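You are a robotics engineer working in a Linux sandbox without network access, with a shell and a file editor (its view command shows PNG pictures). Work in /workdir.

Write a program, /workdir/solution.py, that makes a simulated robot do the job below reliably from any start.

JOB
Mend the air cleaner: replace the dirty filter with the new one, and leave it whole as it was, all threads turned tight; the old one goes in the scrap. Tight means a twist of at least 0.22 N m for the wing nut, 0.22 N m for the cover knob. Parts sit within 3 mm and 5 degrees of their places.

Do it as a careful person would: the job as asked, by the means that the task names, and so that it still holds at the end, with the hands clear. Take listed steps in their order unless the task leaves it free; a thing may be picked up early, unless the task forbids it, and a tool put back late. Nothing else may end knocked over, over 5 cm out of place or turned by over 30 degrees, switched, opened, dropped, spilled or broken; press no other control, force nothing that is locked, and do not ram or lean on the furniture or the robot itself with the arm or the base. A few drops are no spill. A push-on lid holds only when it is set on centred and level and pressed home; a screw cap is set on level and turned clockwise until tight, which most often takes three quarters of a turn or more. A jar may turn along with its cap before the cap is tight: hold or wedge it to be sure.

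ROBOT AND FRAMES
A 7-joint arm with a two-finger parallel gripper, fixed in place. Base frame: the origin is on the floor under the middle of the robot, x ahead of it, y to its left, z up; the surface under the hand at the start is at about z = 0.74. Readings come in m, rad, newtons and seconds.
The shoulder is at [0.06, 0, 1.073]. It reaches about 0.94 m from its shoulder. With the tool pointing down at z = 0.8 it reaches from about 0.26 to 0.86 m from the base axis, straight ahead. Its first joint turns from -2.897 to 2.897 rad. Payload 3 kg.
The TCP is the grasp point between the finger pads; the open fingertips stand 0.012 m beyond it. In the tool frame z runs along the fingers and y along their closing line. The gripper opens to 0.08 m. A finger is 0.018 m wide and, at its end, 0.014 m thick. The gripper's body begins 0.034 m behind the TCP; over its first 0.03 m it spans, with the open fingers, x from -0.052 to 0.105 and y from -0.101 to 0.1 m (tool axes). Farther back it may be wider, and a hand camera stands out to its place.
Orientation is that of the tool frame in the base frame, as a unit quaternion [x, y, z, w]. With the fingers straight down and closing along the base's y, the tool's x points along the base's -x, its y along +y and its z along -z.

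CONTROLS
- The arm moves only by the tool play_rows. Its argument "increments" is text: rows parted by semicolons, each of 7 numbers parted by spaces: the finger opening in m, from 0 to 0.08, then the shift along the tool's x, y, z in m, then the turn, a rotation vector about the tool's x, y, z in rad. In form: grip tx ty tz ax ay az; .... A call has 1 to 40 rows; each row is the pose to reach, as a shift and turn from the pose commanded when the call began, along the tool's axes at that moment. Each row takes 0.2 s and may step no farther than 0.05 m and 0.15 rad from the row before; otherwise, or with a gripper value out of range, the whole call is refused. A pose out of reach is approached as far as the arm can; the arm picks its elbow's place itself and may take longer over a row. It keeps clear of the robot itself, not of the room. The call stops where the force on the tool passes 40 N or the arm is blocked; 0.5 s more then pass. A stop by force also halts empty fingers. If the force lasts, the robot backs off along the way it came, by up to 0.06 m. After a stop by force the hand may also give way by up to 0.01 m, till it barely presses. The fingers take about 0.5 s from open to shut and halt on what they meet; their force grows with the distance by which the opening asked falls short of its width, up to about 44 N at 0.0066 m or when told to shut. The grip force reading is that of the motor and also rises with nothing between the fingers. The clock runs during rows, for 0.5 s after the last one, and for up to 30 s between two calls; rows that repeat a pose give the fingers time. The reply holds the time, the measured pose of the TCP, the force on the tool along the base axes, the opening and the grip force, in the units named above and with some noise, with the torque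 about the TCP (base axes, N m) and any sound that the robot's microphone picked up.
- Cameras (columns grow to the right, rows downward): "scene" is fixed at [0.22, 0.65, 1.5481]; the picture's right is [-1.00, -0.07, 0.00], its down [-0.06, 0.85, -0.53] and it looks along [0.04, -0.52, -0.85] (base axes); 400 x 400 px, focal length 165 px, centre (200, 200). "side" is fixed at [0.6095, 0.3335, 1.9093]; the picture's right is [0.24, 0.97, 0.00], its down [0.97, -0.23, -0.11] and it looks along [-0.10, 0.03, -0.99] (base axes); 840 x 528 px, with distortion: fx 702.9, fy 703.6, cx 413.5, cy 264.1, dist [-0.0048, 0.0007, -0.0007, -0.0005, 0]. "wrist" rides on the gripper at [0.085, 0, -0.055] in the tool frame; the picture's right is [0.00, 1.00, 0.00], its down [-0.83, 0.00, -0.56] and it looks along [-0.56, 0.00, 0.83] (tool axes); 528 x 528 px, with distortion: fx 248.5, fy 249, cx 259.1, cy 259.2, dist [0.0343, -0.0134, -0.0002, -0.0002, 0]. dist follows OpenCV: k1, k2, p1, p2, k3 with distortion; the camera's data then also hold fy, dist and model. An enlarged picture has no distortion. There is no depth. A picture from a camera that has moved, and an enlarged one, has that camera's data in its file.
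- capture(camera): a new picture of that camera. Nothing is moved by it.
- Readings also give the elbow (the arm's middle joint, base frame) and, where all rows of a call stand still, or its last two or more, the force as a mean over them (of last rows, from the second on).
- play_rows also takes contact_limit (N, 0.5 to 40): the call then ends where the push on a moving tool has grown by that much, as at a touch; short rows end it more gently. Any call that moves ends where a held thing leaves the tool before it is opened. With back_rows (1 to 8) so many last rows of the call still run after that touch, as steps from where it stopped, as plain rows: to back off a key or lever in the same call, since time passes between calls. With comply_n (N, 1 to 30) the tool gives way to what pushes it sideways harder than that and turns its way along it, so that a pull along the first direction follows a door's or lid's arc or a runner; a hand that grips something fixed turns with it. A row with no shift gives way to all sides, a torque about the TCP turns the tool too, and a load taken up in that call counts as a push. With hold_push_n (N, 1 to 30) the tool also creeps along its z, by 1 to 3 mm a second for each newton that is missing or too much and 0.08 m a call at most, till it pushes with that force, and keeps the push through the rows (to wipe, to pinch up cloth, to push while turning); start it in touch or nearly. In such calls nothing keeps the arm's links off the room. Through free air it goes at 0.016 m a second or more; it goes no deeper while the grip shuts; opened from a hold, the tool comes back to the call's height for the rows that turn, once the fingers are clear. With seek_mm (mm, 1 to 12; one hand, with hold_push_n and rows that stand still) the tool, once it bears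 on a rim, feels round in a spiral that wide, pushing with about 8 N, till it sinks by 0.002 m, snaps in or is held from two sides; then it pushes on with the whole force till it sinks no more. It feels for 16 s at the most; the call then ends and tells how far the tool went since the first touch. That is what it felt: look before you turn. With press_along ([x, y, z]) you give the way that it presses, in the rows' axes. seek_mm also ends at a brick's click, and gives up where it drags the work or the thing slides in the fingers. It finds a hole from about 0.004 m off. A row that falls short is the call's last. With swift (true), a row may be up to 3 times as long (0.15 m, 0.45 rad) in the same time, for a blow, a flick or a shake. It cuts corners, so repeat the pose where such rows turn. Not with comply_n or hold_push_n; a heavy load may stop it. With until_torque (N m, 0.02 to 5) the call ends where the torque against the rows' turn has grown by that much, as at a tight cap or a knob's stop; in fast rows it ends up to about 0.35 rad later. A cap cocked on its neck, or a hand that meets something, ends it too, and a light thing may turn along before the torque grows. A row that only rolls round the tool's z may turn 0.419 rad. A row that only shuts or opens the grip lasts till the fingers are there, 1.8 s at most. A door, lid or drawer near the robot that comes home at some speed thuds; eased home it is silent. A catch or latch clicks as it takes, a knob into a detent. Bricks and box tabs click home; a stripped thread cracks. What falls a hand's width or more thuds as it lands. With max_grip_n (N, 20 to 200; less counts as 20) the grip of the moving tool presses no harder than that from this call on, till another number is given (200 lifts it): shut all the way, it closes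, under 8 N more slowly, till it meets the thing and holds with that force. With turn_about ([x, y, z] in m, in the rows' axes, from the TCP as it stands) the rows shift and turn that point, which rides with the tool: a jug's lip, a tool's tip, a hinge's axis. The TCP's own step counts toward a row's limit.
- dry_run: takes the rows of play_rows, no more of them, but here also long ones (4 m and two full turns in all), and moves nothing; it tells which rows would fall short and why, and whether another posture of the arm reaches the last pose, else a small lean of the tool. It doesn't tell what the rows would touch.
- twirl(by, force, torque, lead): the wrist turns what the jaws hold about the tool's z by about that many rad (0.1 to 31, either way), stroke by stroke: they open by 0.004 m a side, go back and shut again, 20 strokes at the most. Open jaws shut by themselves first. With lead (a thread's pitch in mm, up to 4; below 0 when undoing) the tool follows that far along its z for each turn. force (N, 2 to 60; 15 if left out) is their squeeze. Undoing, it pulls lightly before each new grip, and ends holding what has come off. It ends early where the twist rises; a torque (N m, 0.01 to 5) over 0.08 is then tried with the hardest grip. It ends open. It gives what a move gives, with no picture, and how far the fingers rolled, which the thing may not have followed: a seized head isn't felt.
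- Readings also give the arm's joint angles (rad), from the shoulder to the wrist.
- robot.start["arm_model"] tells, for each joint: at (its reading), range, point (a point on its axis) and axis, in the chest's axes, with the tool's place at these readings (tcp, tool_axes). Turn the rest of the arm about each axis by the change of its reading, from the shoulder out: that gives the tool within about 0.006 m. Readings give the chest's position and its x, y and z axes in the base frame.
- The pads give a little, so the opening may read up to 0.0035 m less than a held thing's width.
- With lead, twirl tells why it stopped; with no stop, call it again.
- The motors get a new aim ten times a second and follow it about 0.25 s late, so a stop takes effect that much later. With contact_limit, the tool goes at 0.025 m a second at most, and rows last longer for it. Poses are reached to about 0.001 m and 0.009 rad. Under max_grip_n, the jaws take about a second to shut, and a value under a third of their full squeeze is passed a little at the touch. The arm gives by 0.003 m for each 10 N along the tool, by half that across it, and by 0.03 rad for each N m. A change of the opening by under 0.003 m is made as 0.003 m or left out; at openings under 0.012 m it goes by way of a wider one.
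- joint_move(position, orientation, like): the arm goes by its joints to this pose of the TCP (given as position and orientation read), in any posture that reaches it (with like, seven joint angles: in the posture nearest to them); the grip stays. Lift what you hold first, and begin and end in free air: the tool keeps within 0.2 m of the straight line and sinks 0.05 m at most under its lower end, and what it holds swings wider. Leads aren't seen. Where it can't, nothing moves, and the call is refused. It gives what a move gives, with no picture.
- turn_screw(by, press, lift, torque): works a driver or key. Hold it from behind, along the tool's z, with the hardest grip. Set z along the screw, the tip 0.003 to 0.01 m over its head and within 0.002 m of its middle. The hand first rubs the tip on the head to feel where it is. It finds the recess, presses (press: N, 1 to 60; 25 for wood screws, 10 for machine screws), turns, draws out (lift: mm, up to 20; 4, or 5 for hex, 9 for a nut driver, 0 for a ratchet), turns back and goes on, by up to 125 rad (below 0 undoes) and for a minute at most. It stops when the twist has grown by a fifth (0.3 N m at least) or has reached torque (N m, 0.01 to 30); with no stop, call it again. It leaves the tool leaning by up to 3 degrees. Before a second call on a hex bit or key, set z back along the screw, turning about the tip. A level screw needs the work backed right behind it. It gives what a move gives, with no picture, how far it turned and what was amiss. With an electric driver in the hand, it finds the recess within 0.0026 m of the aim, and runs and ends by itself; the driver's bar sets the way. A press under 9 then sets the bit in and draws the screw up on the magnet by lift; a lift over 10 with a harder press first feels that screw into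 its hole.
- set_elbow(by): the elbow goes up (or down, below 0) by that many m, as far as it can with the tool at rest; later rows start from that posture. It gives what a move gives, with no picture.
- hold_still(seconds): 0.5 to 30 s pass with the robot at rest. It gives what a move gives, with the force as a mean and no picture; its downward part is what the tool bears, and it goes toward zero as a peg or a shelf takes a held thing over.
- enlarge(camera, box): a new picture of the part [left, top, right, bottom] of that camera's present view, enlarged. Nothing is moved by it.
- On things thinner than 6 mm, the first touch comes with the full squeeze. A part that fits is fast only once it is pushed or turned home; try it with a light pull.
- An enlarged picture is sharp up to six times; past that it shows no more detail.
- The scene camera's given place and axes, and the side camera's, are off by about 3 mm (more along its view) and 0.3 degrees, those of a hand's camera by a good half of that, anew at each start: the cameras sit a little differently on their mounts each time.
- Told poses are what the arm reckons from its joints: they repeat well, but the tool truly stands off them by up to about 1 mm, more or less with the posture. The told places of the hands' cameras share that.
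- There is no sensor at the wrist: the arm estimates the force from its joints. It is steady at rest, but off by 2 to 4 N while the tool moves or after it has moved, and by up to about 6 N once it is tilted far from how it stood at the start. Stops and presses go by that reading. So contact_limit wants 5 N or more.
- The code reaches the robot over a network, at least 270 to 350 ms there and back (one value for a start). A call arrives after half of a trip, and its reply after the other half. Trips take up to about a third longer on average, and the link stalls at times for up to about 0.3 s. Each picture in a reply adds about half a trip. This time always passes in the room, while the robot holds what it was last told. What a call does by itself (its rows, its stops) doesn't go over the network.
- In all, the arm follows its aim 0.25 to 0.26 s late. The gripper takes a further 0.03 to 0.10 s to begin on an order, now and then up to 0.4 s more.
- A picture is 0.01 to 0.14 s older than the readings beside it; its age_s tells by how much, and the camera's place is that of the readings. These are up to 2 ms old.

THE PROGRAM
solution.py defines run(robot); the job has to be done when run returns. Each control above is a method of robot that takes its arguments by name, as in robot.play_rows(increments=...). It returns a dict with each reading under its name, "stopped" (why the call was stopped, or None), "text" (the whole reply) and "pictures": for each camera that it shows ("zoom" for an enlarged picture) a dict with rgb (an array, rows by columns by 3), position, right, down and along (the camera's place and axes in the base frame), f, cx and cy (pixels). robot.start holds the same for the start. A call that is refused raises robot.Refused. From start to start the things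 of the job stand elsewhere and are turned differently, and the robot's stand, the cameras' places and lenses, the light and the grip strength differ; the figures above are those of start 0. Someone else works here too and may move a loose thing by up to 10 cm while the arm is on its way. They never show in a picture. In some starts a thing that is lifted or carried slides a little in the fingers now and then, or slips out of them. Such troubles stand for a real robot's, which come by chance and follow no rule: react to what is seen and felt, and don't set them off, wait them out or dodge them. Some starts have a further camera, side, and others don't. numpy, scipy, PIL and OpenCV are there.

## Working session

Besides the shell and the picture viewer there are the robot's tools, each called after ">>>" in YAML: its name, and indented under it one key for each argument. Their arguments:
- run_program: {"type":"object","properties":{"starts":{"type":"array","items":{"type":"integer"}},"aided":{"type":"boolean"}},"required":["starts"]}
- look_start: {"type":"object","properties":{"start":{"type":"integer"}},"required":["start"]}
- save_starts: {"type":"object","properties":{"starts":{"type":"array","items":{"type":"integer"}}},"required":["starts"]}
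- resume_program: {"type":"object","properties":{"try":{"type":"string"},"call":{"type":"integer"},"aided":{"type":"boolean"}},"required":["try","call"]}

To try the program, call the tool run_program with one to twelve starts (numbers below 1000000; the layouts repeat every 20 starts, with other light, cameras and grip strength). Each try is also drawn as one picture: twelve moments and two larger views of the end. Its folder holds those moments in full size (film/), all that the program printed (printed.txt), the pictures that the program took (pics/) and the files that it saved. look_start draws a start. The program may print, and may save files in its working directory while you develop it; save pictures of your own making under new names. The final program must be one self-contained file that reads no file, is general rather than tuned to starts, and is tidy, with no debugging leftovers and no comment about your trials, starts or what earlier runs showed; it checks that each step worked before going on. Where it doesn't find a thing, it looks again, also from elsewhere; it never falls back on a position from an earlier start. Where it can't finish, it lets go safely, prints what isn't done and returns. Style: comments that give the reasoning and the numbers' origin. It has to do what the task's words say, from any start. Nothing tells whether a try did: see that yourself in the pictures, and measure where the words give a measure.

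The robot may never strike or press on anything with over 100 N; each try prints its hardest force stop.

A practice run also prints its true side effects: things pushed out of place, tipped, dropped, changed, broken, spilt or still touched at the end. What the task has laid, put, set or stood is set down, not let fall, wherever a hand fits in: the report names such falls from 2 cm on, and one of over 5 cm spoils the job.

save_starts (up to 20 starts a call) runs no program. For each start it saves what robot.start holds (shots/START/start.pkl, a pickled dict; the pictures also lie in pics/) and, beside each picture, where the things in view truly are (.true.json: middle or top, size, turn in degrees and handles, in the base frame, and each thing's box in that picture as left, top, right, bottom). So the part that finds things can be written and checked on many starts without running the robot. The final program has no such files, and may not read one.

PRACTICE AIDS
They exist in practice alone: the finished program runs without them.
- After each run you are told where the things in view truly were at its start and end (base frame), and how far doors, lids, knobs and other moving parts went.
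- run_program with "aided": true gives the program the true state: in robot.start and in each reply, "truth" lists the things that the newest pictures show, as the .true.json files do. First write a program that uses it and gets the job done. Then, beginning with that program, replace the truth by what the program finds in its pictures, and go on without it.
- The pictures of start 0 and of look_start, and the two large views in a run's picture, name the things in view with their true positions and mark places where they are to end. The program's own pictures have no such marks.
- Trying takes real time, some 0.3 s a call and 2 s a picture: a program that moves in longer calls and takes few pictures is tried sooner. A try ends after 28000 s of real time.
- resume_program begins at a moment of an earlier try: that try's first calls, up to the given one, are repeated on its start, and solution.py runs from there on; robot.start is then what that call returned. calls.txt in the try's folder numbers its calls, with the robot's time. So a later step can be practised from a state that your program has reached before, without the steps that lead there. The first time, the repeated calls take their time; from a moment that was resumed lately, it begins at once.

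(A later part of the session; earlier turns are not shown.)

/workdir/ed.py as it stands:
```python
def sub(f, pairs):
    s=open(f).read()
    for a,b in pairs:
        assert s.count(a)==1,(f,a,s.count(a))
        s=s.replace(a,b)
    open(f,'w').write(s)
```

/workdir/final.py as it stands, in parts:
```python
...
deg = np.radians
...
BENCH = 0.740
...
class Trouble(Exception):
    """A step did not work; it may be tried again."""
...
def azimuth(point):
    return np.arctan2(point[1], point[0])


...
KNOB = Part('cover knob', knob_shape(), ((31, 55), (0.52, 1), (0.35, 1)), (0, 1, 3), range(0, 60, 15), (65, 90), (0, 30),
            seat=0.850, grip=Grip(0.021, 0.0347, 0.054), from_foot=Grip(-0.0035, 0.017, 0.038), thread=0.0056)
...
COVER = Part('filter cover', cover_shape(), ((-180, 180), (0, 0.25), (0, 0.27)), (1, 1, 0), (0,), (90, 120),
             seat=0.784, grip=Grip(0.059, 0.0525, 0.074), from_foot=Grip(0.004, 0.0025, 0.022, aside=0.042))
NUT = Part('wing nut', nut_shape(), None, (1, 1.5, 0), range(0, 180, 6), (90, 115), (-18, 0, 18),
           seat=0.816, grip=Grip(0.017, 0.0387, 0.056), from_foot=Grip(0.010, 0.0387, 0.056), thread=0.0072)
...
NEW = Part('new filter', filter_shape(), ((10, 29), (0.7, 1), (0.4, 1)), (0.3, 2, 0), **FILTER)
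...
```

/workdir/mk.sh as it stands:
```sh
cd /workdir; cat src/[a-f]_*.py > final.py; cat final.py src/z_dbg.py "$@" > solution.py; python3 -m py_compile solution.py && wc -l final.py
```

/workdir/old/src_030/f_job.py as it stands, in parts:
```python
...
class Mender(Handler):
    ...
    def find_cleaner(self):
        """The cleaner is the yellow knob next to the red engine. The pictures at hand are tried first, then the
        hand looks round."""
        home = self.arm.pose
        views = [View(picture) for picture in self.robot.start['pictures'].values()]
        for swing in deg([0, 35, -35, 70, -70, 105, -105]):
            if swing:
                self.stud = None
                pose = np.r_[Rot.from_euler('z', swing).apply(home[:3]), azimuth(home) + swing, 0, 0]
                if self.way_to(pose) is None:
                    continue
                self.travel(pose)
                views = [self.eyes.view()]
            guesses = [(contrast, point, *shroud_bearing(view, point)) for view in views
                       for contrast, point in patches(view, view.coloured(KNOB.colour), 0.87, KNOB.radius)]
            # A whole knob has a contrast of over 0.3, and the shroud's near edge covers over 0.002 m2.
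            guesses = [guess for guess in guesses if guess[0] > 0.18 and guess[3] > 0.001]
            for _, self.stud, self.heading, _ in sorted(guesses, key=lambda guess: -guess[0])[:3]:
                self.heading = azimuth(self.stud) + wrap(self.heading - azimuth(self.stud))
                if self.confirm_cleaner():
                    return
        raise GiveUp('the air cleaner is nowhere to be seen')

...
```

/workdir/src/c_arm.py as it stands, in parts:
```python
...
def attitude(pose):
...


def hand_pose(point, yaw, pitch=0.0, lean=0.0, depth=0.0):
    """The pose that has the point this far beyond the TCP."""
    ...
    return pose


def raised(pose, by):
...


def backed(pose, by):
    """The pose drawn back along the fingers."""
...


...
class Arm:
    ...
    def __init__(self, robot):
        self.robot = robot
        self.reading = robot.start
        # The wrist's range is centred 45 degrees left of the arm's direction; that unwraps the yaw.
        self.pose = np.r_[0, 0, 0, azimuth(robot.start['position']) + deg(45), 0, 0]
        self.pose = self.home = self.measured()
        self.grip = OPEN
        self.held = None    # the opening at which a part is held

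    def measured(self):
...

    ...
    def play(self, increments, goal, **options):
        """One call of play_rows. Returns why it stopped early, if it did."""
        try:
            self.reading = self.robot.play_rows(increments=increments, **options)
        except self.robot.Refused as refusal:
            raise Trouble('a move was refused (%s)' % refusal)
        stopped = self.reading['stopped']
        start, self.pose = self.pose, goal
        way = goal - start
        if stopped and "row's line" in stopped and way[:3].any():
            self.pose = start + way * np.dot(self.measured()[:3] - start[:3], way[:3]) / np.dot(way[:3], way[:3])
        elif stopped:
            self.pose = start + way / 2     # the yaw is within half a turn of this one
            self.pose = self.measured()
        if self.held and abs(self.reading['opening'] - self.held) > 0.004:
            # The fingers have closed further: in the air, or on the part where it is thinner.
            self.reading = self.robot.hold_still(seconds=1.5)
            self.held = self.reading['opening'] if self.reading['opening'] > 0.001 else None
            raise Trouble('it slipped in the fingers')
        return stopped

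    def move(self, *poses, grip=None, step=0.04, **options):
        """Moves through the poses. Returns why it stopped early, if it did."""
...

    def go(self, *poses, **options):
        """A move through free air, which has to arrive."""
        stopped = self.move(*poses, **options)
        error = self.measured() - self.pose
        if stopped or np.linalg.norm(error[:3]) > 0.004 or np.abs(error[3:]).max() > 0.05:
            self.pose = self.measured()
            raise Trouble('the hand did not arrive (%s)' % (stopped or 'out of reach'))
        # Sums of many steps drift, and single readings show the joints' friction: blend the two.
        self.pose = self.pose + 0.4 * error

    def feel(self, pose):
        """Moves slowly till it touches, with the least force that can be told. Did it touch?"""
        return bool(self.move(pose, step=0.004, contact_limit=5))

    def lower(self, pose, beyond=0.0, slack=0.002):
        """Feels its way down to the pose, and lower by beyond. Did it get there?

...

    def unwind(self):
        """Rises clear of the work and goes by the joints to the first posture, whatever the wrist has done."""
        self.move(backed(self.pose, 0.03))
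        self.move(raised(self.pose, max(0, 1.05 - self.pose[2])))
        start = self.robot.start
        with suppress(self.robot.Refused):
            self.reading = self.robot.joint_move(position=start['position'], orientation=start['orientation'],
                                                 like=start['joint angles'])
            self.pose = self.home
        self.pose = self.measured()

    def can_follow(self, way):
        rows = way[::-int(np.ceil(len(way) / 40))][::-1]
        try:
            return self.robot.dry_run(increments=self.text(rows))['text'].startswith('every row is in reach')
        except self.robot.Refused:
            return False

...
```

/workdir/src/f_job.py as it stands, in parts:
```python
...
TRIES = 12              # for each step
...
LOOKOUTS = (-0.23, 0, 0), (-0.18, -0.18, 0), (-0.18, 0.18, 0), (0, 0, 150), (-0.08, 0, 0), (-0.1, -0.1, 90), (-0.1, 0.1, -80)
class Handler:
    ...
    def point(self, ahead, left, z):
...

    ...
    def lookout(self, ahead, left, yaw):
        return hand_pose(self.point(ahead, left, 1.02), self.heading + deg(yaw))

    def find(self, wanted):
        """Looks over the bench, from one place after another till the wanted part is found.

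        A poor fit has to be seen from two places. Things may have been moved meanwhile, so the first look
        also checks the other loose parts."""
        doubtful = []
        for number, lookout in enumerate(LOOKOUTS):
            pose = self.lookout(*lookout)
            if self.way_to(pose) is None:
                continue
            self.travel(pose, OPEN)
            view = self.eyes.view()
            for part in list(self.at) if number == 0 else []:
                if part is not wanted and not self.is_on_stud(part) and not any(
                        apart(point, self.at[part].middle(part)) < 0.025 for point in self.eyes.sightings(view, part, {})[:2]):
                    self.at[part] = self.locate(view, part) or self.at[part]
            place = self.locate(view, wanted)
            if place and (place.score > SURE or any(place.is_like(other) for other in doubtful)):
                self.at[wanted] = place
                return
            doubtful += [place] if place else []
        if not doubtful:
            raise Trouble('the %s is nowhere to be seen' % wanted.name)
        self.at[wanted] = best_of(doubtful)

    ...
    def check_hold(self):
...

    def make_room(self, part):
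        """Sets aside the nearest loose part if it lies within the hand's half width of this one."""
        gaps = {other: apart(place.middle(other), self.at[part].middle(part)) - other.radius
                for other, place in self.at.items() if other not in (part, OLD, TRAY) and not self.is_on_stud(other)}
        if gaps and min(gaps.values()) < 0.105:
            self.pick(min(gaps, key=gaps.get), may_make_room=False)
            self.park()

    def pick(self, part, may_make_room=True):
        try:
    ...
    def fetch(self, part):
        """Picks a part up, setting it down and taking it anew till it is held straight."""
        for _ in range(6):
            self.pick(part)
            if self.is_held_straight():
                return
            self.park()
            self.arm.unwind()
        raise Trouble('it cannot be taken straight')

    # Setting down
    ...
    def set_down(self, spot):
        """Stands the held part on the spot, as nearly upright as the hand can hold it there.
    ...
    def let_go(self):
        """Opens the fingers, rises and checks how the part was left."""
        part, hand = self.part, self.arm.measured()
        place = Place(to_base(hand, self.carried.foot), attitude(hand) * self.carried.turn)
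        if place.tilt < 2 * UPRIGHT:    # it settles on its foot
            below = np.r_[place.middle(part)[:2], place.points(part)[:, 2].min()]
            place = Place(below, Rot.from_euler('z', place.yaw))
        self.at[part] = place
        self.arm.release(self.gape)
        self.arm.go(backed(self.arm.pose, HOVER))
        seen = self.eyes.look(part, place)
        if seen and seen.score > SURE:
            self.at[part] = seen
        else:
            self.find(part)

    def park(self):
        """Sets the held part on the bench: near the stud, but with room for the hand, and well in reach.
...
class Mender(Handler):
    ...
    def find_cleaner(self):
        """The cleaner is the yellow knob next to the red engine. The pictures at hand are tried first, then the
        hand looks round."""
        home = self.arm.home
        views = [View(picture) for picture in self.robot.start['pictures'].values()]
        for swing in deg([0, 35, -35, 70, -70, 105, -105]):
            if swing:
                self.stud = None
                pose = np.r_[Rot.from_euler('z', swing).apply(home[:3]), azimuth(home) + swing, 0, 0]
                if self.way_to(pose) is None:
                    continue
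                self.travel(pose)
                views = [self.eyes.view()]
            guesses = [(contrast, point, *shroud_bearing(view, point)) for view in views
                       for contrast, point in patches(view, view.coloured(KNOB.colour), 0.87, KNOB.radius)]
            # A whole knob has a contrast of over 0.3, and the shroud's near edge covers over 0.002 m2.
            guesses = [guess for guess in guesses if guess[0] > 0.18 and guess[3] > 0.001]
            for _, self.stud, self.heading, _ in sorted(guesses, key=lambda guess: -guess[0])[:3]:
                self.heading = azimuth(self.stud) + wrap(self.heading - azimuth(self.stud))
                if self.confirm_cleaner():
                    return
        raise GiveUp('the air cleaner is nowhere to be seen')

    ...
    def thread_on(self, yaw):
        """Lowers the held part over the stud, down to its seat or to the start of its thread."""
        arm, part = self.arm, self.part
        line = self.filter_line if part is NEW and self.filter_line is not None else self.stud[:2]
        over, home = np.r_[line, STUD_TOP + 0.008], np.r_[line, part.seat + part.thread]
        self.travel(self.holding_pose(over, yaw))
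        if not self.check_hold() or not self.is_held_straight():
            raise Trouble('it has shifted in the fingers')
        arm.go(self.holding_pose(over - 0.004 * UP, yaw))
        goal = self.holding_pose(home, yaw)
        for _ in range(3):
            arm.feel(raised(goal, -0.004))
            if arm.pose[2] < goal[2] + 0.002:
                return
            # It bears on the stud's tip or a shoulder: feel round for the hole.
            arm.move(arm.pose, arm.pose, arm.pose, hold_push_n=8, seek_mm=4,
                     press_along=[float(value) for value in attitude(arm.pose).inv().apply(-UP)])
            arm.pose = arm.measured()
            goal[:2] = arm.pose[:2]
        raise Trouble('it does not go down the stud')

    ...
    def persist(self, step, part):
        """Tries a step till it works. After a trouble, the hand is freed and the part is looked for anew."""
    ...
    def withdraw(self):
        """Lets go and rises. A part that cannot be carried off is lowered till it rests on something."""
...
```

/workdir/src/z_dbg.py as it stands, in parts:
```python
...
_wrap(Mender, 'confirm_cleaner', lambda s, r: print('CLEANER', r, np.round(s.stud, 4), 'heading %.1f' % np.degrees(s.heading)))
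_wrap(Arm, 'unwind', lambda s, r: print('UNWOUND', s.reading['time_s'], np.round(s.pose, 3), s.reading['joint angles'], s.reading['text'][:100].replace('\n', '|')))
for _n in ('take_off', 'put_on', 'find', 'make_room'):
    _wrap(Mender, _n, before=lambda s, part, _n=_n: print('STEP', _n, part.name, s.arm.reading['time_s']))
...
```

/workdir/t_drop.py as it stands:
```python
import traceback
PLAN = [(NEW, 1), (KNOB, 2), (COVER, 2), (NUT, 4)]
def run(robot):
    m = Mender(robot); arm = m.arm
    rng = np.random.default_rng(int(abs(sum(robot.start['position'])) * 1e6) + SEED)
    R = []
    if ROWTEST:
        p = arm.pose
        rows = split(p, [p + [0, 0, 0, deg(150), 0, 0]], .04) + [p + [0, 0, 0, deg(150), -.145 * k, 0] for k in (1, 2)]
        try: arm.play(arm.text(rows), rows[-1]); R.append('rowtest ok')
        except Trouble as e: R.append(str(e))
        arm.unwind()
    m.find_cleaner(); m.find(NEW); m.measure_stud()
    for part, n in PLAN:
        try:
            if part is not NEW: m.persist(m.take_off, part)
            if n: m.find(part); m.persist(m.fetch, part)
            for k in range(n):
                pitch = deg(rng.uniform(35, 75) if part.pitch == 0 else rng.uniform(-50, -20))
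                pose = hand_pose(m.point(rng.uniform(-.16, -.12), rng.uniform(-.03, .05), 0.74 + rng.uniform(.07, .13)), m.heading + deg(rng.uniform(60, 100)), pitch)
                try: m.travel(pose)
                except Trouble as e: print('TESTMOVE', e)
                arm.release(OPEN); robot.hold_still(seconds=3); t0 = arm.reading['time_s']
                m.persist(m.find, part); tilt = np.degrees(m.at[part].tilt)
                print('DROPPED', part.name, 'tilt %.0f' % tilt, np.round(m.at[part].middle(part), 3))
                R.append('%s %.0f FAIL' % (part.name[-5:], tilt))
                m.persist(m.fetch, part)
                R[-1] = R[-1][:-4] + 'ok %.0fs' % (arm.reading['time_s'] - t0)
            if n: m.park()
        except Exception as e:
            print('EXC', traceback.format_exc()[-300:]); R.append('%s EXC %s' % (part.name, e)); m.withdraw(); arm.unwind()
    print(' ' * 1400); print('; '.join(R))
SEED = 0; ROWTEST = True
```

```bash
cd /workdir && cat > /tmp/e5.py <<'EOF'
from ed import sub
s=open('src/c_arm.py').read()
a=s.index("    def go(self"); b=s.index("    def feel(self")
s=s[:a]+'''    def go(self, *poses, **options):
        """A move through free air, which has to arrive. A small miss, as is left by a push, is made up for once."""
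        for _ in range(2):
            stopped = self.move(*poses, **options)
            error = self.measured() - self.pose
            miss = np.linalg.norm(error[:3])
            if not stopped and miss < 0.003 and np.abs(error[3:]).max() < 0.05:
                # Sums of many steps drift, and single readings show the joints' friction: blend the two.
                self.pose = self.pose + 0.4 * error
                return
            self.pose, poses = self.measured(), poses[-1:]
            if stopped or miss > 0.01:
                break
        raise Trouble('the hand did not arrive (%s)' % (stopped or 'out of reach'))

'''+s[b:]
a=s.index("    def unwind(self"); b=s.index("    def can_follow(self")
s=s[:a]+'''    def unwind(self, pose):
        """Draws back, rises and goes by the joints to a high, level pose, with the elbow up and the wrist straight.

        Rows leave the elbow wherever it has drifted, and from there the wrist may flip or meet its limits."""
        self.move(backed(self.pose, 0.03))
        self.move(raised(self.pose, max(0, pose[2] - self.pose[2])))
        like = [azimuth(pose), -0.4, 0, 2.3, 0, 1.2, azimuth(pose) - pose[3]]
        with suppress(self.robot.Refused):
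            self.reading = self.robot.joint_move(position=pose[:3].tolist(), orientation=attitude(pose).as_quat().tolist(),
                                                 like=[float(angle) for angle in like])
            self.pose = pose
        self.pose = self.measured()

'''+s[b:]
open('src/c_arm.py','w').write(s)
sub('src/c_arm.py', [("self.pose = self.home = self.measured()", "self.pose = self.measured()")])
sub('src/f_job.py', [
("        home = self.arm.home\n", "        home = self.arm.pose\n"),
("""        return hand_pose(self.point(ahead, left, 1.02), self.heading + deg(yaw))
""", """        return hand_pose(self.point(ahead, left, 1.02), self.heading + deg(yaw))

    def unwind(self):
        self.arm.unwind(raised(self.lookout(*LOOKOUTS[0]), 0.06))   # a joint move may sink by 0.05 m
"""),
("""        doubtful = []
""", """        self.unwind()
        doubtful = []
"""),
("""            self.park()
            self.arm.unwind()
""", """            self.park()
            self.unwind()
"""),
("""                self.arm.unwind()
            self.check_hold()
""", """                self.unwind()
            self.check_hold()
"""),
("""                    self.arm.unwind()
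                    self.find(part)
""", """                    self.find(part)
"""),
("""            arm.feel(raised(goal, -0.004))
            if arm.pose[2] < goal[2] + 0.002:
                return
""", """            if arm.lower(goal, beyond=0.004):
                return
"""),
])
sub('src/z_dbg.py', [("lambda s, r: print('UNWOUND', s.reading['time_s'], np.round(s.pose, 3), s.reading['joint angles'], s.reading['text'][:100].replace('\\n', '|'))", "lambda s, r, p: print('UNWOUND', s.reading['time_s'], np.round(s.pose - p, 3), s.reading['joint angles'])")])
sub('t_drop.py', [("m.withdraw(); arm.unwind()", "m.withdraw()"), ("PLAN = [(NEW, 1), (KNOB, 2), (COVER, 2), (NUT, 4)]", "PLAN = [(NEW, 3), (KNOB, 0), (COVER, 3), (NUT, 2)]; TRIES = 4"), ("SEED = 0; ROWTEST = True", "SEED = 5; ROWTEST = False"),
("if n: m.park()", "if n: m.set_down(m.point(*{NEW: (-.06, .25), COVER: (-.17, -.24), NUT: (-.2, 0)}[part], BENCH))\n            else: m.persist(m.fetch, part); m.set_down(m.point(-.17, .25, BENCH))"),
("rng.uniform(-50, -20))", "rng.uniform(-50, -30))")])
EOF
python3 /tmp/e5.py && sh mk.sh t_drop.py
```

```text
1487 final.py
```

>>> run_program:
  starts: [0,2,5,8,13,16]
  aided: true

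```text
start 0: the program ran to its end; ended at 1379 s after 775 calls; force stops 0; side effects: none; picture: runs/033_start0/film.png
truly, at the start (base frame, m): filter middle [0.489, 0.136, 0.756], turned -50.0 degrees; filter cover middle [0.575, 0.2, 0.817], turned -90.0 degrees; cover knob middle [0.575, 0.2, 0.862], turned -90.0 degrees; scrap top [0.575, -0.025, 0.744], turned -90.0 degrees
truly, at the end (base frame, m): filter middle [0.523, 0.452, 0.756], turned 123.0 degrees; filter cover middle [0.396, -0.034, 0.773], turned 88.0 degrees; wing nut middle [0.401, 0.277, 0.746], turned 32.0 degrees; cover knob middle [0.413, 0.458, 0.752], turned 164.0 degrees; dirty filter middle [0.575, 0.2, 0.8], turned -90.0 degrees; scrap top [0.575, -0.025, 0.744], turned -90.0 degrees; scrap tray middle [0.575, -0.025, 0.755], turned -90.0 degrees
~~~~~~~~^^^^^^^^^^^^^^^
  File "solution.py", line 1454, in persist
    raise GiveUp('the %s gave trouble again and again' % part.name)
<run_path>.GiveUp: the wing nut gave trouble again and again

FIT 181 wing nut 7 score 0.72 [0.4044 0.2714 0.7524] tilt 123.3 ERR [-0.3  1.   0.5] truetilt 122 yaw -3
INHAND [-8.2  0.8  0.2] [123.3  -2.2]
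   1375.7 [0.3994 0.2782 0.74  ] [-63.1   0.    0. ] {'contact_limit': 5} -> [0.3997, 0.279, 0.7524] F [1.5, -0.3, 1.4] Tz -0.14 g 0.0386 44.2 q [  4  -9  10 109] stopped in row 2: the force on the tool changed by as much as was asked; the commanded pose now lies on the ro 
   1376.8 [0.3994 0.2782 0.7524] [-63.1   0.    0. ]  -> [0.3997, 0.279, 0.7524] F [1.2, -0.4, -0.6] Tz -0.17 g 0.0556 0.1 q [  4  -9  10 109]  
   1378.9 [0.3994 0.2782 0.985 ] [-63.1   0.    0. ]  -> [0.3991, 0.2778, 0.9846] F [1.1, -1.2, -1.5] Tz -0.09 g 0.0556 0.1 q [ 10   3  46 100]  
                                                                                                                                                                                                                                                                                                                                                                                                                                                                                                                                                                                                                                                                                                                                                                                                                                                                                                                                                                                                                                                                                                                                                                                                                                                                                                                                                                                                                                                        
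ilter 180 ok 138s; ilter 2 ok 31s; ilter 1 ok 30s; cover 119 ok 61s; cover 118 ok 60s; cover 176 ok 352s; g nut 1 ok 28s; g nut 90 FAIL; wing nut EXC the wing nut gave trouble again and again

start 2: the program ran to its end; ended at 1039 s after 543 calls; force stops 0; side effects: none; picture: runs/033_start2/film.png
truly, at the start (base frame, m): filter middle [0.583, 0.254, 0.756], turned -9.0 degrees; filter cover middle [0.575, 0.1, 0.817], turned -90.0 degrees; cover knob middle [0.575, 0.1, 0.862], turned -90.0 degrees; scrap top [0.575, -0.125, 0.744], turned -90.0 degrees; scrap tray middle [0.575, -0.125, 0.755], turned -90.0 degrees
truly, at the end (base frame, m): filter middle [0.521, 0.351, 0.756], turned 142.0 degrees; filter cover middle [0.398, -0.135, 0.773], turned -89.0 degrees; wing nut middle [0.375, 0.104, 0.749], turned 143.0 degrees; cover knob middle [0.409, 0.354, 0.752], turned 164.0 degrees; dirty filter middle [0.576, 0.1, 0.8], turned -90.0 degrees; scrap top [0.575, -0.125, 0.744], turned -90.0 degrees; scrap tray middle [0.575, -0.125, 0.755], turned -90.0 degrees
0.106 0.755] [55. -1.  0.] room 0.050
   1032.7 [0.3763 0.1061 0.7749] [53.3 -1.2  0. ]  -> [0.376, 0.1066, 0.7749] F [0.6, 1.1, 1.3] Tz 0.2 g 0.0387 27.4 q [  4 -23   1 -18]  
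FIT 116 wing nut 7 score 0.74 [0.3748 0.1064 0.7596] tilt 2.4 ERR [ 0.2  1.2 -0.4] truetilt 2 yaw 2
INHAND [ 1.5  0.6 14.8] [-1.2 -2.6]
   1035.7 [0.3761 0.1058 0.7432] [53.3 -1.2  0. ] {'contact_limit': 5} -> [0.3762, 0.1059, 0.7546] F [-0.9, 0.7, 4.2] Tz 0.3 g 0.0387 27.9 q [ -2 -24  -3 -17] stopped in row 7: the force on the tool changed by as much as was asked; the commanded pose now lies on the ro 
   1037.0 [0.3761 0.106  0.7546] [53.3 -1.2  0. ]  -> [0.3763, 0.1059, 0.7546] F [0.2, 0.4, 0.5] Tz 0.31 g 0.0558 0.0 q [ -2 -24  -3 -17]  
   1038.3 [0.3755 0.1052 0.7996] [53.3 -1.2  0. ]  -> [0.3751, 0.105, 0.7995] F [1.3, 0.3, 1.1] Tz 0.18 g 0.0558 0.0 q [ 18 -16   5 -24]  
FIT 117 wing nut 30 score 0.79 [0.3758 0.1057 0.7389] tilt 0.4 ERR [ 0.8  1.7 -1.1] truetilt 0 yaw -0
                                                                                                                                                                                                                                                                                                                                                                                                                                                                                                                                                                                                                                                                                                                                                                                                                                                                                                                                                                                                                                                                                                                                                                                                                                                                                                                                                                                                                                                        
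ilter 2 ok 32s; ilter 1 ok 30s; ilter 180 ok 109s; cover 1 ok 25s; cover 119 ok 70s; cover 118 ok 64s; g nut 1 ok 61s; g nut 0 ok 55s

start 5: the program ran to its end; ended at 1080 s after 623 calls; force stops 0; side effects: none; picture: runs/033_start5/film.png
truly, at the start (base frame, m): filter middle [0.207, 0.537, 0.756], turned -63.0 degrees; filter cover middle [0.407, 0.548, 0.817], turned -45.0 degrees; cover knob middle [0.407, 0.548, 0.862], turned -45.0 degrees; scrap top [0.566, 0.389, 0.744], turned -45.0 degrees
truly, at the end (base frame, m): filter middle [0.182, 0.675, 0.756], turned -119.0 degrees; filter cover middle [0.465, 0.26, 0.773], turned -63.0 degrees; wing nut middle [0.269, 0.403, 0.749], turned -118.0 degrees; cover knob middle [0.107, 0.594, 0.752], turned -165.0 degrees; dirty filter middle [0.407, 0.548, 0.8], turned -45.0 degrees; scrap top [0.566, 0.389, 0.744], turned -45.0 degrees; scrap tray middle [0.566, 0.389, 0.755], turned -45.0 degrees
.  -1.   0.] room 0.045
   1074.4 [0.2699 0.4023 0.7762] [-27.5  -0.6   0. ]  -> [0.27, 0.4027, 0.7764] F [-2.5, -2.2, -0.7] Tz 0.08 g 0.0387 31.7 q [ 5 -9 14 97]  
FIT 135 wing nut 7 score 0.80 [0.2698 0.4027 0.7599] tilt 0.5 ERR [-0.1 -0.3 -0.6] truetilt 1 yaw 1
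INHAND [ 0.3 -0.4 15.9] [-0.9  0.6]
   1077.3 [0.2702 0.4022 0.744 ] [-27.5  -0.6   0. ] {'contact_limit': 5} -> [0.2699, 0.4028, 0.7563] F [-1.3, 0.3, 0.8] Tz 0.22 g 0.0387 32.1 q [  3 -10  11  98] stopped in row 7: the force on the tool changed by as much as was asked; the commanded pose now lies on the ro 
   1078.3 [0.2701 0.4023 0.7563] [-27.5  -0.6   0. ]  -> [0.2699, 0.4028, 0.7563] F [-1.4, 0.5, 0.5] Tz 0.22 g 0.0556 0.1 q [  3 -10  11  98]  
   1079.7 [0.2697 0.4025 0.8013] [-27.5  -0.6   0. ]  -> [0.2691, 0.4025, 0.8011] F [-0.6, 0.9, -1.2] Tz 0.04 g 0.0556 0.0 q [ 5 -8 17 96]  
FIT 136 wing nut 30 score 0.79 [0.2697 0.4024 0.7395] tilt 0.4 ERR [ 0.8 -0.7 -0.5] truetilt 0 yaw -0
                                                                                                                                                                                                                                                                                                                                                                                                                                                                                                                                                                                                                                                                                                                                                                                                                                                                                                                                                                                                                                                                                                                                                                                                                                                                                                                                                                                                                                                        
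ilter 2 ok 49s; ilter 90 ok 69s; ilter 2 ok 29s; cover 177 ok 123s; cover 120 ok 57s; cover 116 ok 57s; g nut 1 ok 62s; g nut 96 ok 52s

start 8: the program ran to its end; ended at 838 s after 461 calls; force stops 0; side effects: none; picture: runs/033_start8/film.png
truly, at the start (base frame, m): filter middle [0.104, 0.669, 0.756], turned 79.0 degrees; filter cover middle [0.371, 0.583, 0.817], turned -45.0 degrees; cover knob middle [0.371, 0.583, 0.862], turned -45.0 degrees; scrap top [0.53, 0.424, 0.744], turned -45.0 degrees
truly, at the end (base frame, m): filter middle [0.313, 0.533, 0.768], turned -120.0 degrees; filter cover middle [0.071, 0.526, 0.778], turned -146.0 degrees; wing nut middle [0.247, 0.527, 0.748], turned 18.0 degrees; cover knob middle [0.074, 0.641, 0.752], turned -165.0 degrees; dirty filter middle [0.371, 0.583, 0.8], turned -45.0 degrees; scrap top [0.53, 0.424, 0.744], turned -45.0 degrees; scrap tray middle [0.53, 0.424, 0.755], turned -45.0 degrees
  -> [0.2076, 0.4214, 1.0196] F [-2.8, 0.8, 2.2] Tz -0.07 g 0.08 0.1 q [ 8  3 52 24]  
FIT 100 wing nut 30 score 0.82 [0.2508 0.5203 0.7443] tilt 87.0 ERR [ 0.8  1.8 -2.8] truetilt 90 yaw 0
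STEP make_room wing nut 833.7
wing nut: no pose of the hand reaches it
EXC ack (most recent call last):
  File "solution.py", line 1584, in run
    m.persist(m.fetch, part)
    ~~~~~~~~~^^^^^^^^^^^^^^^
  File "solution.py", line 1454, in persist
    raise GiveUp('the %s gave trouble again and again' % part.name)
<run_path>.GiveUp: the wing nut gave trouble again and again

    836.7 [0.2072 0.4215 1.0198] [44.6  0.1 -0.1]  -> [0.2076, 0.4214, 1.0196] F [-2.7, 0.8, 2.2] Tz -0.06 g 0.056 0.0 q [ 8  3 52 24]  
    837.8 [0.2072 0.4215 1.0198] [44.6  0.1 -0.1]  -> [0.2076, 0.4214, 1.0197] F [-2.7, 0.7, 2.2] Tz -0.06 g 0.056 0.1 q [ 8  3 52 24]  
                                                                                                                                                                                                                                                                                                                                                                                                                                                                                                                                                                                                                                                                                                                                                                                                                                                                                                                                                                                                                                                                                                                                                                                                                                                                                                                                                                                                                                                        
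ilter 3 ok 30s; ilter 90 FAIL; new filter EXC the new filter gave trouble again and again; cover 119 ok 93s; cover 120 FAIL; filter cover EXC the filter cover gave trouble again and again; g nut 88 FAIL; wing nut EXC the wing nut gave trouble again and again

start 13: the program ran to its end; ended at 1494 s after 945 calls; force stops 0; side effects: none; picture: runs/033_start13/film.png
truly, at the start (base frame, m): filter middle [0.351, 0.418, 0.756], turned 84.0 degrees; filter cover middle [0.442, 0.583, 0.817], turned -45.0 degrees; cover knob middle [0.442, 0.583, 0.862], turned -45.0 degrees; scrap top [0.601, 0.424, 0.744], turned -45.0 degrees
truly, at the end (base frame, m): 
 in run
    m.persist(m.fetch, part)
    ~~~~~~~~~^^^^^^^^^^^^^^^
  File "solution.py", line 1454, in persist
    raise GiveUp('the %s gave trouble again and again' % part.name)
<run_path>.GiveUp: the wing nut gave trouble again and again

FIT 222 wing nut 7 score 0.78 [0.3652 0.418  0.752 ] tilt 121.8 
INHAND [-9.2 -1.3  0.3] [122.    4.9]
   1490.4 [0.3727 0.4123 0.74  ] [148.7  -0.   -0. ] {'contact_limit': 5} -> [0.3727, 0.4124, 0.7526] F [0.5, 1.0, -0.2] Tz -0.04 g 0.0386 43.6 q [  5  -8  18 -90] stopped in row 2: the force on the tool changed by as much as was asked; the commanded pose now lies on the ro 
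   1491.8 [0.3727 0.4123 0.7526] [148.7  -0.   -0. ]  -> [0.3727, 0.4124, 0.7526] F [0.7, 1.2, -0.3] Tz -0.08 g 0.0556 0.0 q [  5  -8  18 -90]  
   1493.9 [0.3727 0.4123 0.985 ] [148.7  -0.   -0. ]  -> [0.3724, 0.4116, 0.9851] F [0.2, 0.5, -1.0] Tz -0.29 g 0.0556 0.0 q [ 12   0  48 -96]  
                                                                                                                                                                                                                                                                                                                                                                                                                                                                                                                                                                                                                                                                                                                                                                                                                                                                                                                                                                                                                                                                                                                                                                                                                                                                                                                                                                                                                                                        
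ilter 2 ok 28s; ilter 1 ok 28s; ilter 2 ok 28s; cover 177 ok 276s; cover 0 ok 24s; cover 176 ok 269s; g nut 120 ok 64s; g nut 97 FAIL; wing nut EXC the wing nut gave trouble again and again

start 16: the program ran to its end; ended at 1136 s after 644 calls; force stops 0; side effects: none; picture: runs/033_start16/film.png
truly, at the start (base frame, m): filter middle [0.259, 0.699, 0.756], turned 167.0 degrees; filter cover middle [0.477, 0.619, 0.817], turned -45.0 degrees; cover knob middle [0.477, 0.619, 0.862], turned -45.0 degrees; scrap top [0.636, 0.46, 0.744], turned -45.0 degrees
truly, at the end (base frame, m): filter middle [0.259, 0.758, 0.756], turned -178.0 degrees; filter cover middle [0.522, 0.328, 0.773], turned 143.0 degrees; wing nut middle [0.334, 0.48, 0.749], turned 57.0 degrees; cover knob middle [0.18, 0.679, 0.752], turned -180.0 degrees; dirty filter middle [0.477, 0.619, 0.8], turned -45.0 degrees; scrap top [0.636, 0.46, 0.744], turned -45.0 degrees; scrap tray middle [0.636, 0.46, 0.755], turned -45.0 degrees
 room 0.048
   1130.2 [0.3329 0.4799 0.7758] [-33.2  -1.    0. ]  -> [0.3331, 0.4797, 0.776] F [2.3, -1.7, -1.0] Tz -0.04 g 0.0386 34.9 q [  5  -9  24 100]  
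FIT 144 wing nut 7 score 0.82 [0.3329 0.4809 0.7602] tilt 2.2 ERR [-0.2  0.6 -0.8] truetilt 2 yaw -0
INHAND [ 0.4  0.7 15.4] [-1.1 -1.9]
   1133.2 [0.333  0.4798 0.7437] [-33.2  -1.    0. ] {'contact_limit': 5} -> [0.3335, 0.4799, 0.7556] F [1.8, -1.3, 2.3] Tz 0.07 g 0.0386 35.4 q [  4  -9  22 101] stopped in row 8: the force on the tool changed by as much as was asked; the commanded pose now lies on the ro 
   1134.4 [0.333  0.4798 0.7556] [-33.1  -1.   -0. ]  -> [0.3337, 0.4799, 0.7556] F [2.1, -1.3, 1.4] Tz 0.06 g 0.0557 0.0 q [  4  -9  22 101]  
   1135.6 [0.3323 0.4802 0.8006] [-33.1  -1.   -0. ]  -> [0.3323, 0.4804, 0.7997] F [1.3, -2.6, 0.6] Tz -0.03 g 0.0557 0.1 q [  5  -8  26 100]  
FIT 145 wing nut 30 score 0.80 [0.3338 0.4803 0.7391] tilt 0.6 ERR [-0.2  0.2 -0.9] truetilt 0 yaw 0
                                                                                                                                                                                                                                                                                                                                                                                                                                                                                                                                                                                                                                                                                                                                                                                                                                                                                                                                                                                                                                                                                                                                                                                                                                                                                                                                                                                                                                                        
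ilter 179 ok 113s; ilter 180 ok 90s; ilter 91 ok 58s; cover 0 ok 25s; cover 120 ok 89s; cover 0 ok 26s; g nut 121 ok 69s; g nut 122 ok 73s
```

```bash
cd /workdir; cat > tr.sh <<'EOF'
for d in runs/$1_*; do echo == $d; awk '/^ +[0-9]+\.[0-9] \[/{t=$1} /^(DROPPED|cover knob:|filter cover:|wing nut:|new filter:|dirty filter:|TESTMOVE|STEP make_room|Stopped)/{print t, $0}' $d/printed.txt | cut -c1-110 | awk '{k=$0; sub(/^[^ ]* /,"",k); if(k==p){n++}else{if(n)print "   (+" n ")"; n=0; print}; p=k} END{if(n)print "   (+" n ")"}' | head -${2:-30}; done
EOF
sh tr.sh 033
```

```text
== runs/033_start0
88.2 DROPPED new filter tilt 180 [0.434 0.139 0.754]
142.8 new filter: it lies otherwise than it seemed
233.7 DROPPED new filter tilt 2 [0.407 0.126 0.755]
270.9 DROPPED new filter tilt 1 [0.425 0.128 0.754]
544.9 DROPPED filter cover tilt 119 [0.441 0.222 0.776]
612.9 DROPPED filter cover tilt 118 [0.423 0.235 0.776]
680.2 DROPPED filter cover tilt 176 [0.412 0.256 0.77 ]
950.8 filter cover: it cannot be taken straight
1272.7 DROPPED wing nut tilt 1 [0.429 0.275 0.749]
1307.0 DROPPED wing nut tilt 90 [0.43  0.18  0.748]
1368.0 wing nut: no pose of the hand reaches it
   (+3)
== runs/033_start13
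79.8 DROPPED new filter tilt 2 [0.347 0.473 0.755]
114.6 DROPPED new filter tilt 1 [0.356 0.466 0.754]
149.3 DROPPED new filter tilt 2 [0.343 0.461 0.755]
408.6 DROPPED filter cover tilt 177 [0.27  0.547 0.771]
610.8 filter cover: it is not where it was
690.4 DROPPED filter cover tilt 0 [0.327 0.443 0.771]
720.9 DROPPED filter cover tilt 176 [0.254 0.539 0.771]
924.0 filter cover: it is not where it was
1219.9 DROPPED wing nut tilt 120 [0.362 0.454 0.746]
1292.2 DROPPED wing nut tilt 97 [0.323 0.527 0.748]
1343.8 wing nut: something is in the way of the fingers
   (+2)
1487.2 wing nut: no pose of the hand reaches it
== runs/033_start16
83.4 DROPPED new filter tilt 179 [0.411 0.506 0.754]
155.6 new filter: it is not where it was
203.3 DROPPED new filter tilt 180 [0.427 0.474 0.754]
299.2 DROPPED new filter tilt 91 [0.343 0.545 0.767]
597.1 DROPPED filter cover tilt 0 [0.434 0.497 0.771]
629.2 DROPPED filter cover tilt 120 [0.383 0.494 0.775]
641.8 filter cover: the fingers did not get it
726.2 DROPPED filter cover tilt 0 [0.386 0.476 0.771]
985.6 DROPPED wing nut tilt 121 [0.413 0.506 0.747]
1051.5 TESTMOVE it slipped in the fingers
1065.9 DROPPED wing nut tilt 122 [0.321 0.606 0.747]
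== runs/033_start2
88.1 DROPPED new filter tilt 2 [0.453 0.017 0.755]
124.5 DROPPED new filter tilt 1 [0.412 0.049 0.754]
161.2 DROPPED new filter tilt 180 [0.447 0.056 0.754]
505.6 DROPPED filter cover tilt 1 [0.419 0.082 0.771]
537.0 DROPPED filter cover tilt 119 [0.44  0.174 0.775]
612.8 DROPPED filter cover tilt 118 [0.434 0.137 0.776]
948.7 DROPPED wing nut tilt 1 [0.447 0.093 0.748]
984.9 DROPPED wing nut tilt 0 [0.439 0.094 0.749]
== runs/033_start5
83.8 DROPPED new filter tilt 2 [0.355 0.421 0.755]
92.3 new filter: it is not where it was
138.7 DROPPED new filter tilt 90 [0.301 0.436 0.767]
215.0 DROPPED new filter tilt 2 [0.344 0.405 0.755]
476.4 DROPPED filter cover tilt 177 [0.243 0.536 0.771]
523.3 filter cover: it is not where it was
608.1 DROPPED filter cover tilt 120 [0.3   0.442 0.775]
670.9 DROPPED filter cover tilt 116 [0.313 0.465 0.778]
958.7 DROPPED wing nut tilt 1 [0.29  0.49  0.749]
1029.7 DROPPED wing nut tilt 96 [0.25  0.513 0.747]
1044.8 wing nut: the fingers did not get it
== runs/033_start8
85.5 DROPPED new filter tilt 3 [0.357 0.431 0.755]
123.2 DROPPED new filter tilt 90 [0.268 0.502 0.767]
123.2 STEP make_room new filter 123.2
123.2 new filter: no pose of the hand reaches it
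133.1 STEP make_room new filter 133.1
133.1 new filter: no pose of the hand reaches it
142.0 STEP make_room new filter 142.0
142.0 new filter: no pose of the hand reaches it
151.1 STEP make_room new filter 151.1
151.1 new filter: no pose of the hand reaches it
388.6 DROPPED filter cover tilt 119 [0.231 0.538 0.781]
404.7 filter cover: it is not where it was
447.3 filter cover: the hand did not arrive (out of reach)
488.2 DROPPED filter cover tilt 120 [0.07  0.526 0.776]
497.0 filter cover: it is not where it was
   (+3)
802.9 DROPPED wing nut tilt 88 [0.247 0.527 0.747]
802.9 STEP make_room wing nut 802.9
802.9 wing nut: no pose of the hand reaches it
814.2 STEP make_room wing nut 814.2
814.2 wing nut: no pose of the hand reaches it
824.2 STEP make_room wing nut 824.2
824.2 wing nut: no pose of the hand reaches it
833.7 STEP make_room wing nut 833.7
833.7 wing nut: no pose of the hand reaches it
```

```bash
cd /workdir && ls && cat mk.sh && wc -l src/*.py && cat t_quiet.py
```

```text
__pycache__
base.py
camerr.pkl
cat.py
col.py
dm.py
dv.py
ed.py
final.py
lg.py
m_side.png
m_wrist.png
mk.sh
mont.py
old
pics
runs
scale.py
shots
sm.py
solution.py
src
start0
t1.txt
t2.py
t2.txt
t_before.txt
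t_col.py
t_cover.py
t_drop.py
t_geo.py
t_ident.py
t_match.py
t_plan.py
t_quiet.py
t_start.py
t_tray.py
t_x.py
t_y.py
tools.py
topview.py
tr.sh
tune.py
tune2.py
tune3.py
tune4.py
v.png
v2.png
vis.py
vt.py
cd /workdir; cat src/[a-f]_*.py > final.py; cat final.py src/z_dbg.py "$@" > solution.py; python3 -m py_compile solution.py && wc -l final.py
   53 src/a_head.py
  137 src/b_parts.py
  233 src/c_arm.py
  213 src/d_view.py
  117 src/e_eyes.py
  734 src/f_job.py
   69 src/z_dbg.py
 1556 total

_run = run
def run(robot):
    import builtins
    L = []; p = builtins.print
    def pr(*a, **k):
        p(*a, **k)
        if a and isinstance(a[0], str) and a[0].startswith(('cover knob:', 'filter cover:', 'wing nut:', 'new filter:', 'dirty filter:', 'The air', 'Stopped')): L.append(a[0][:90])
    globals()['print'] = pr
    _run(robot)
    p(' ' * 1400); p(' / '.join(L))
```

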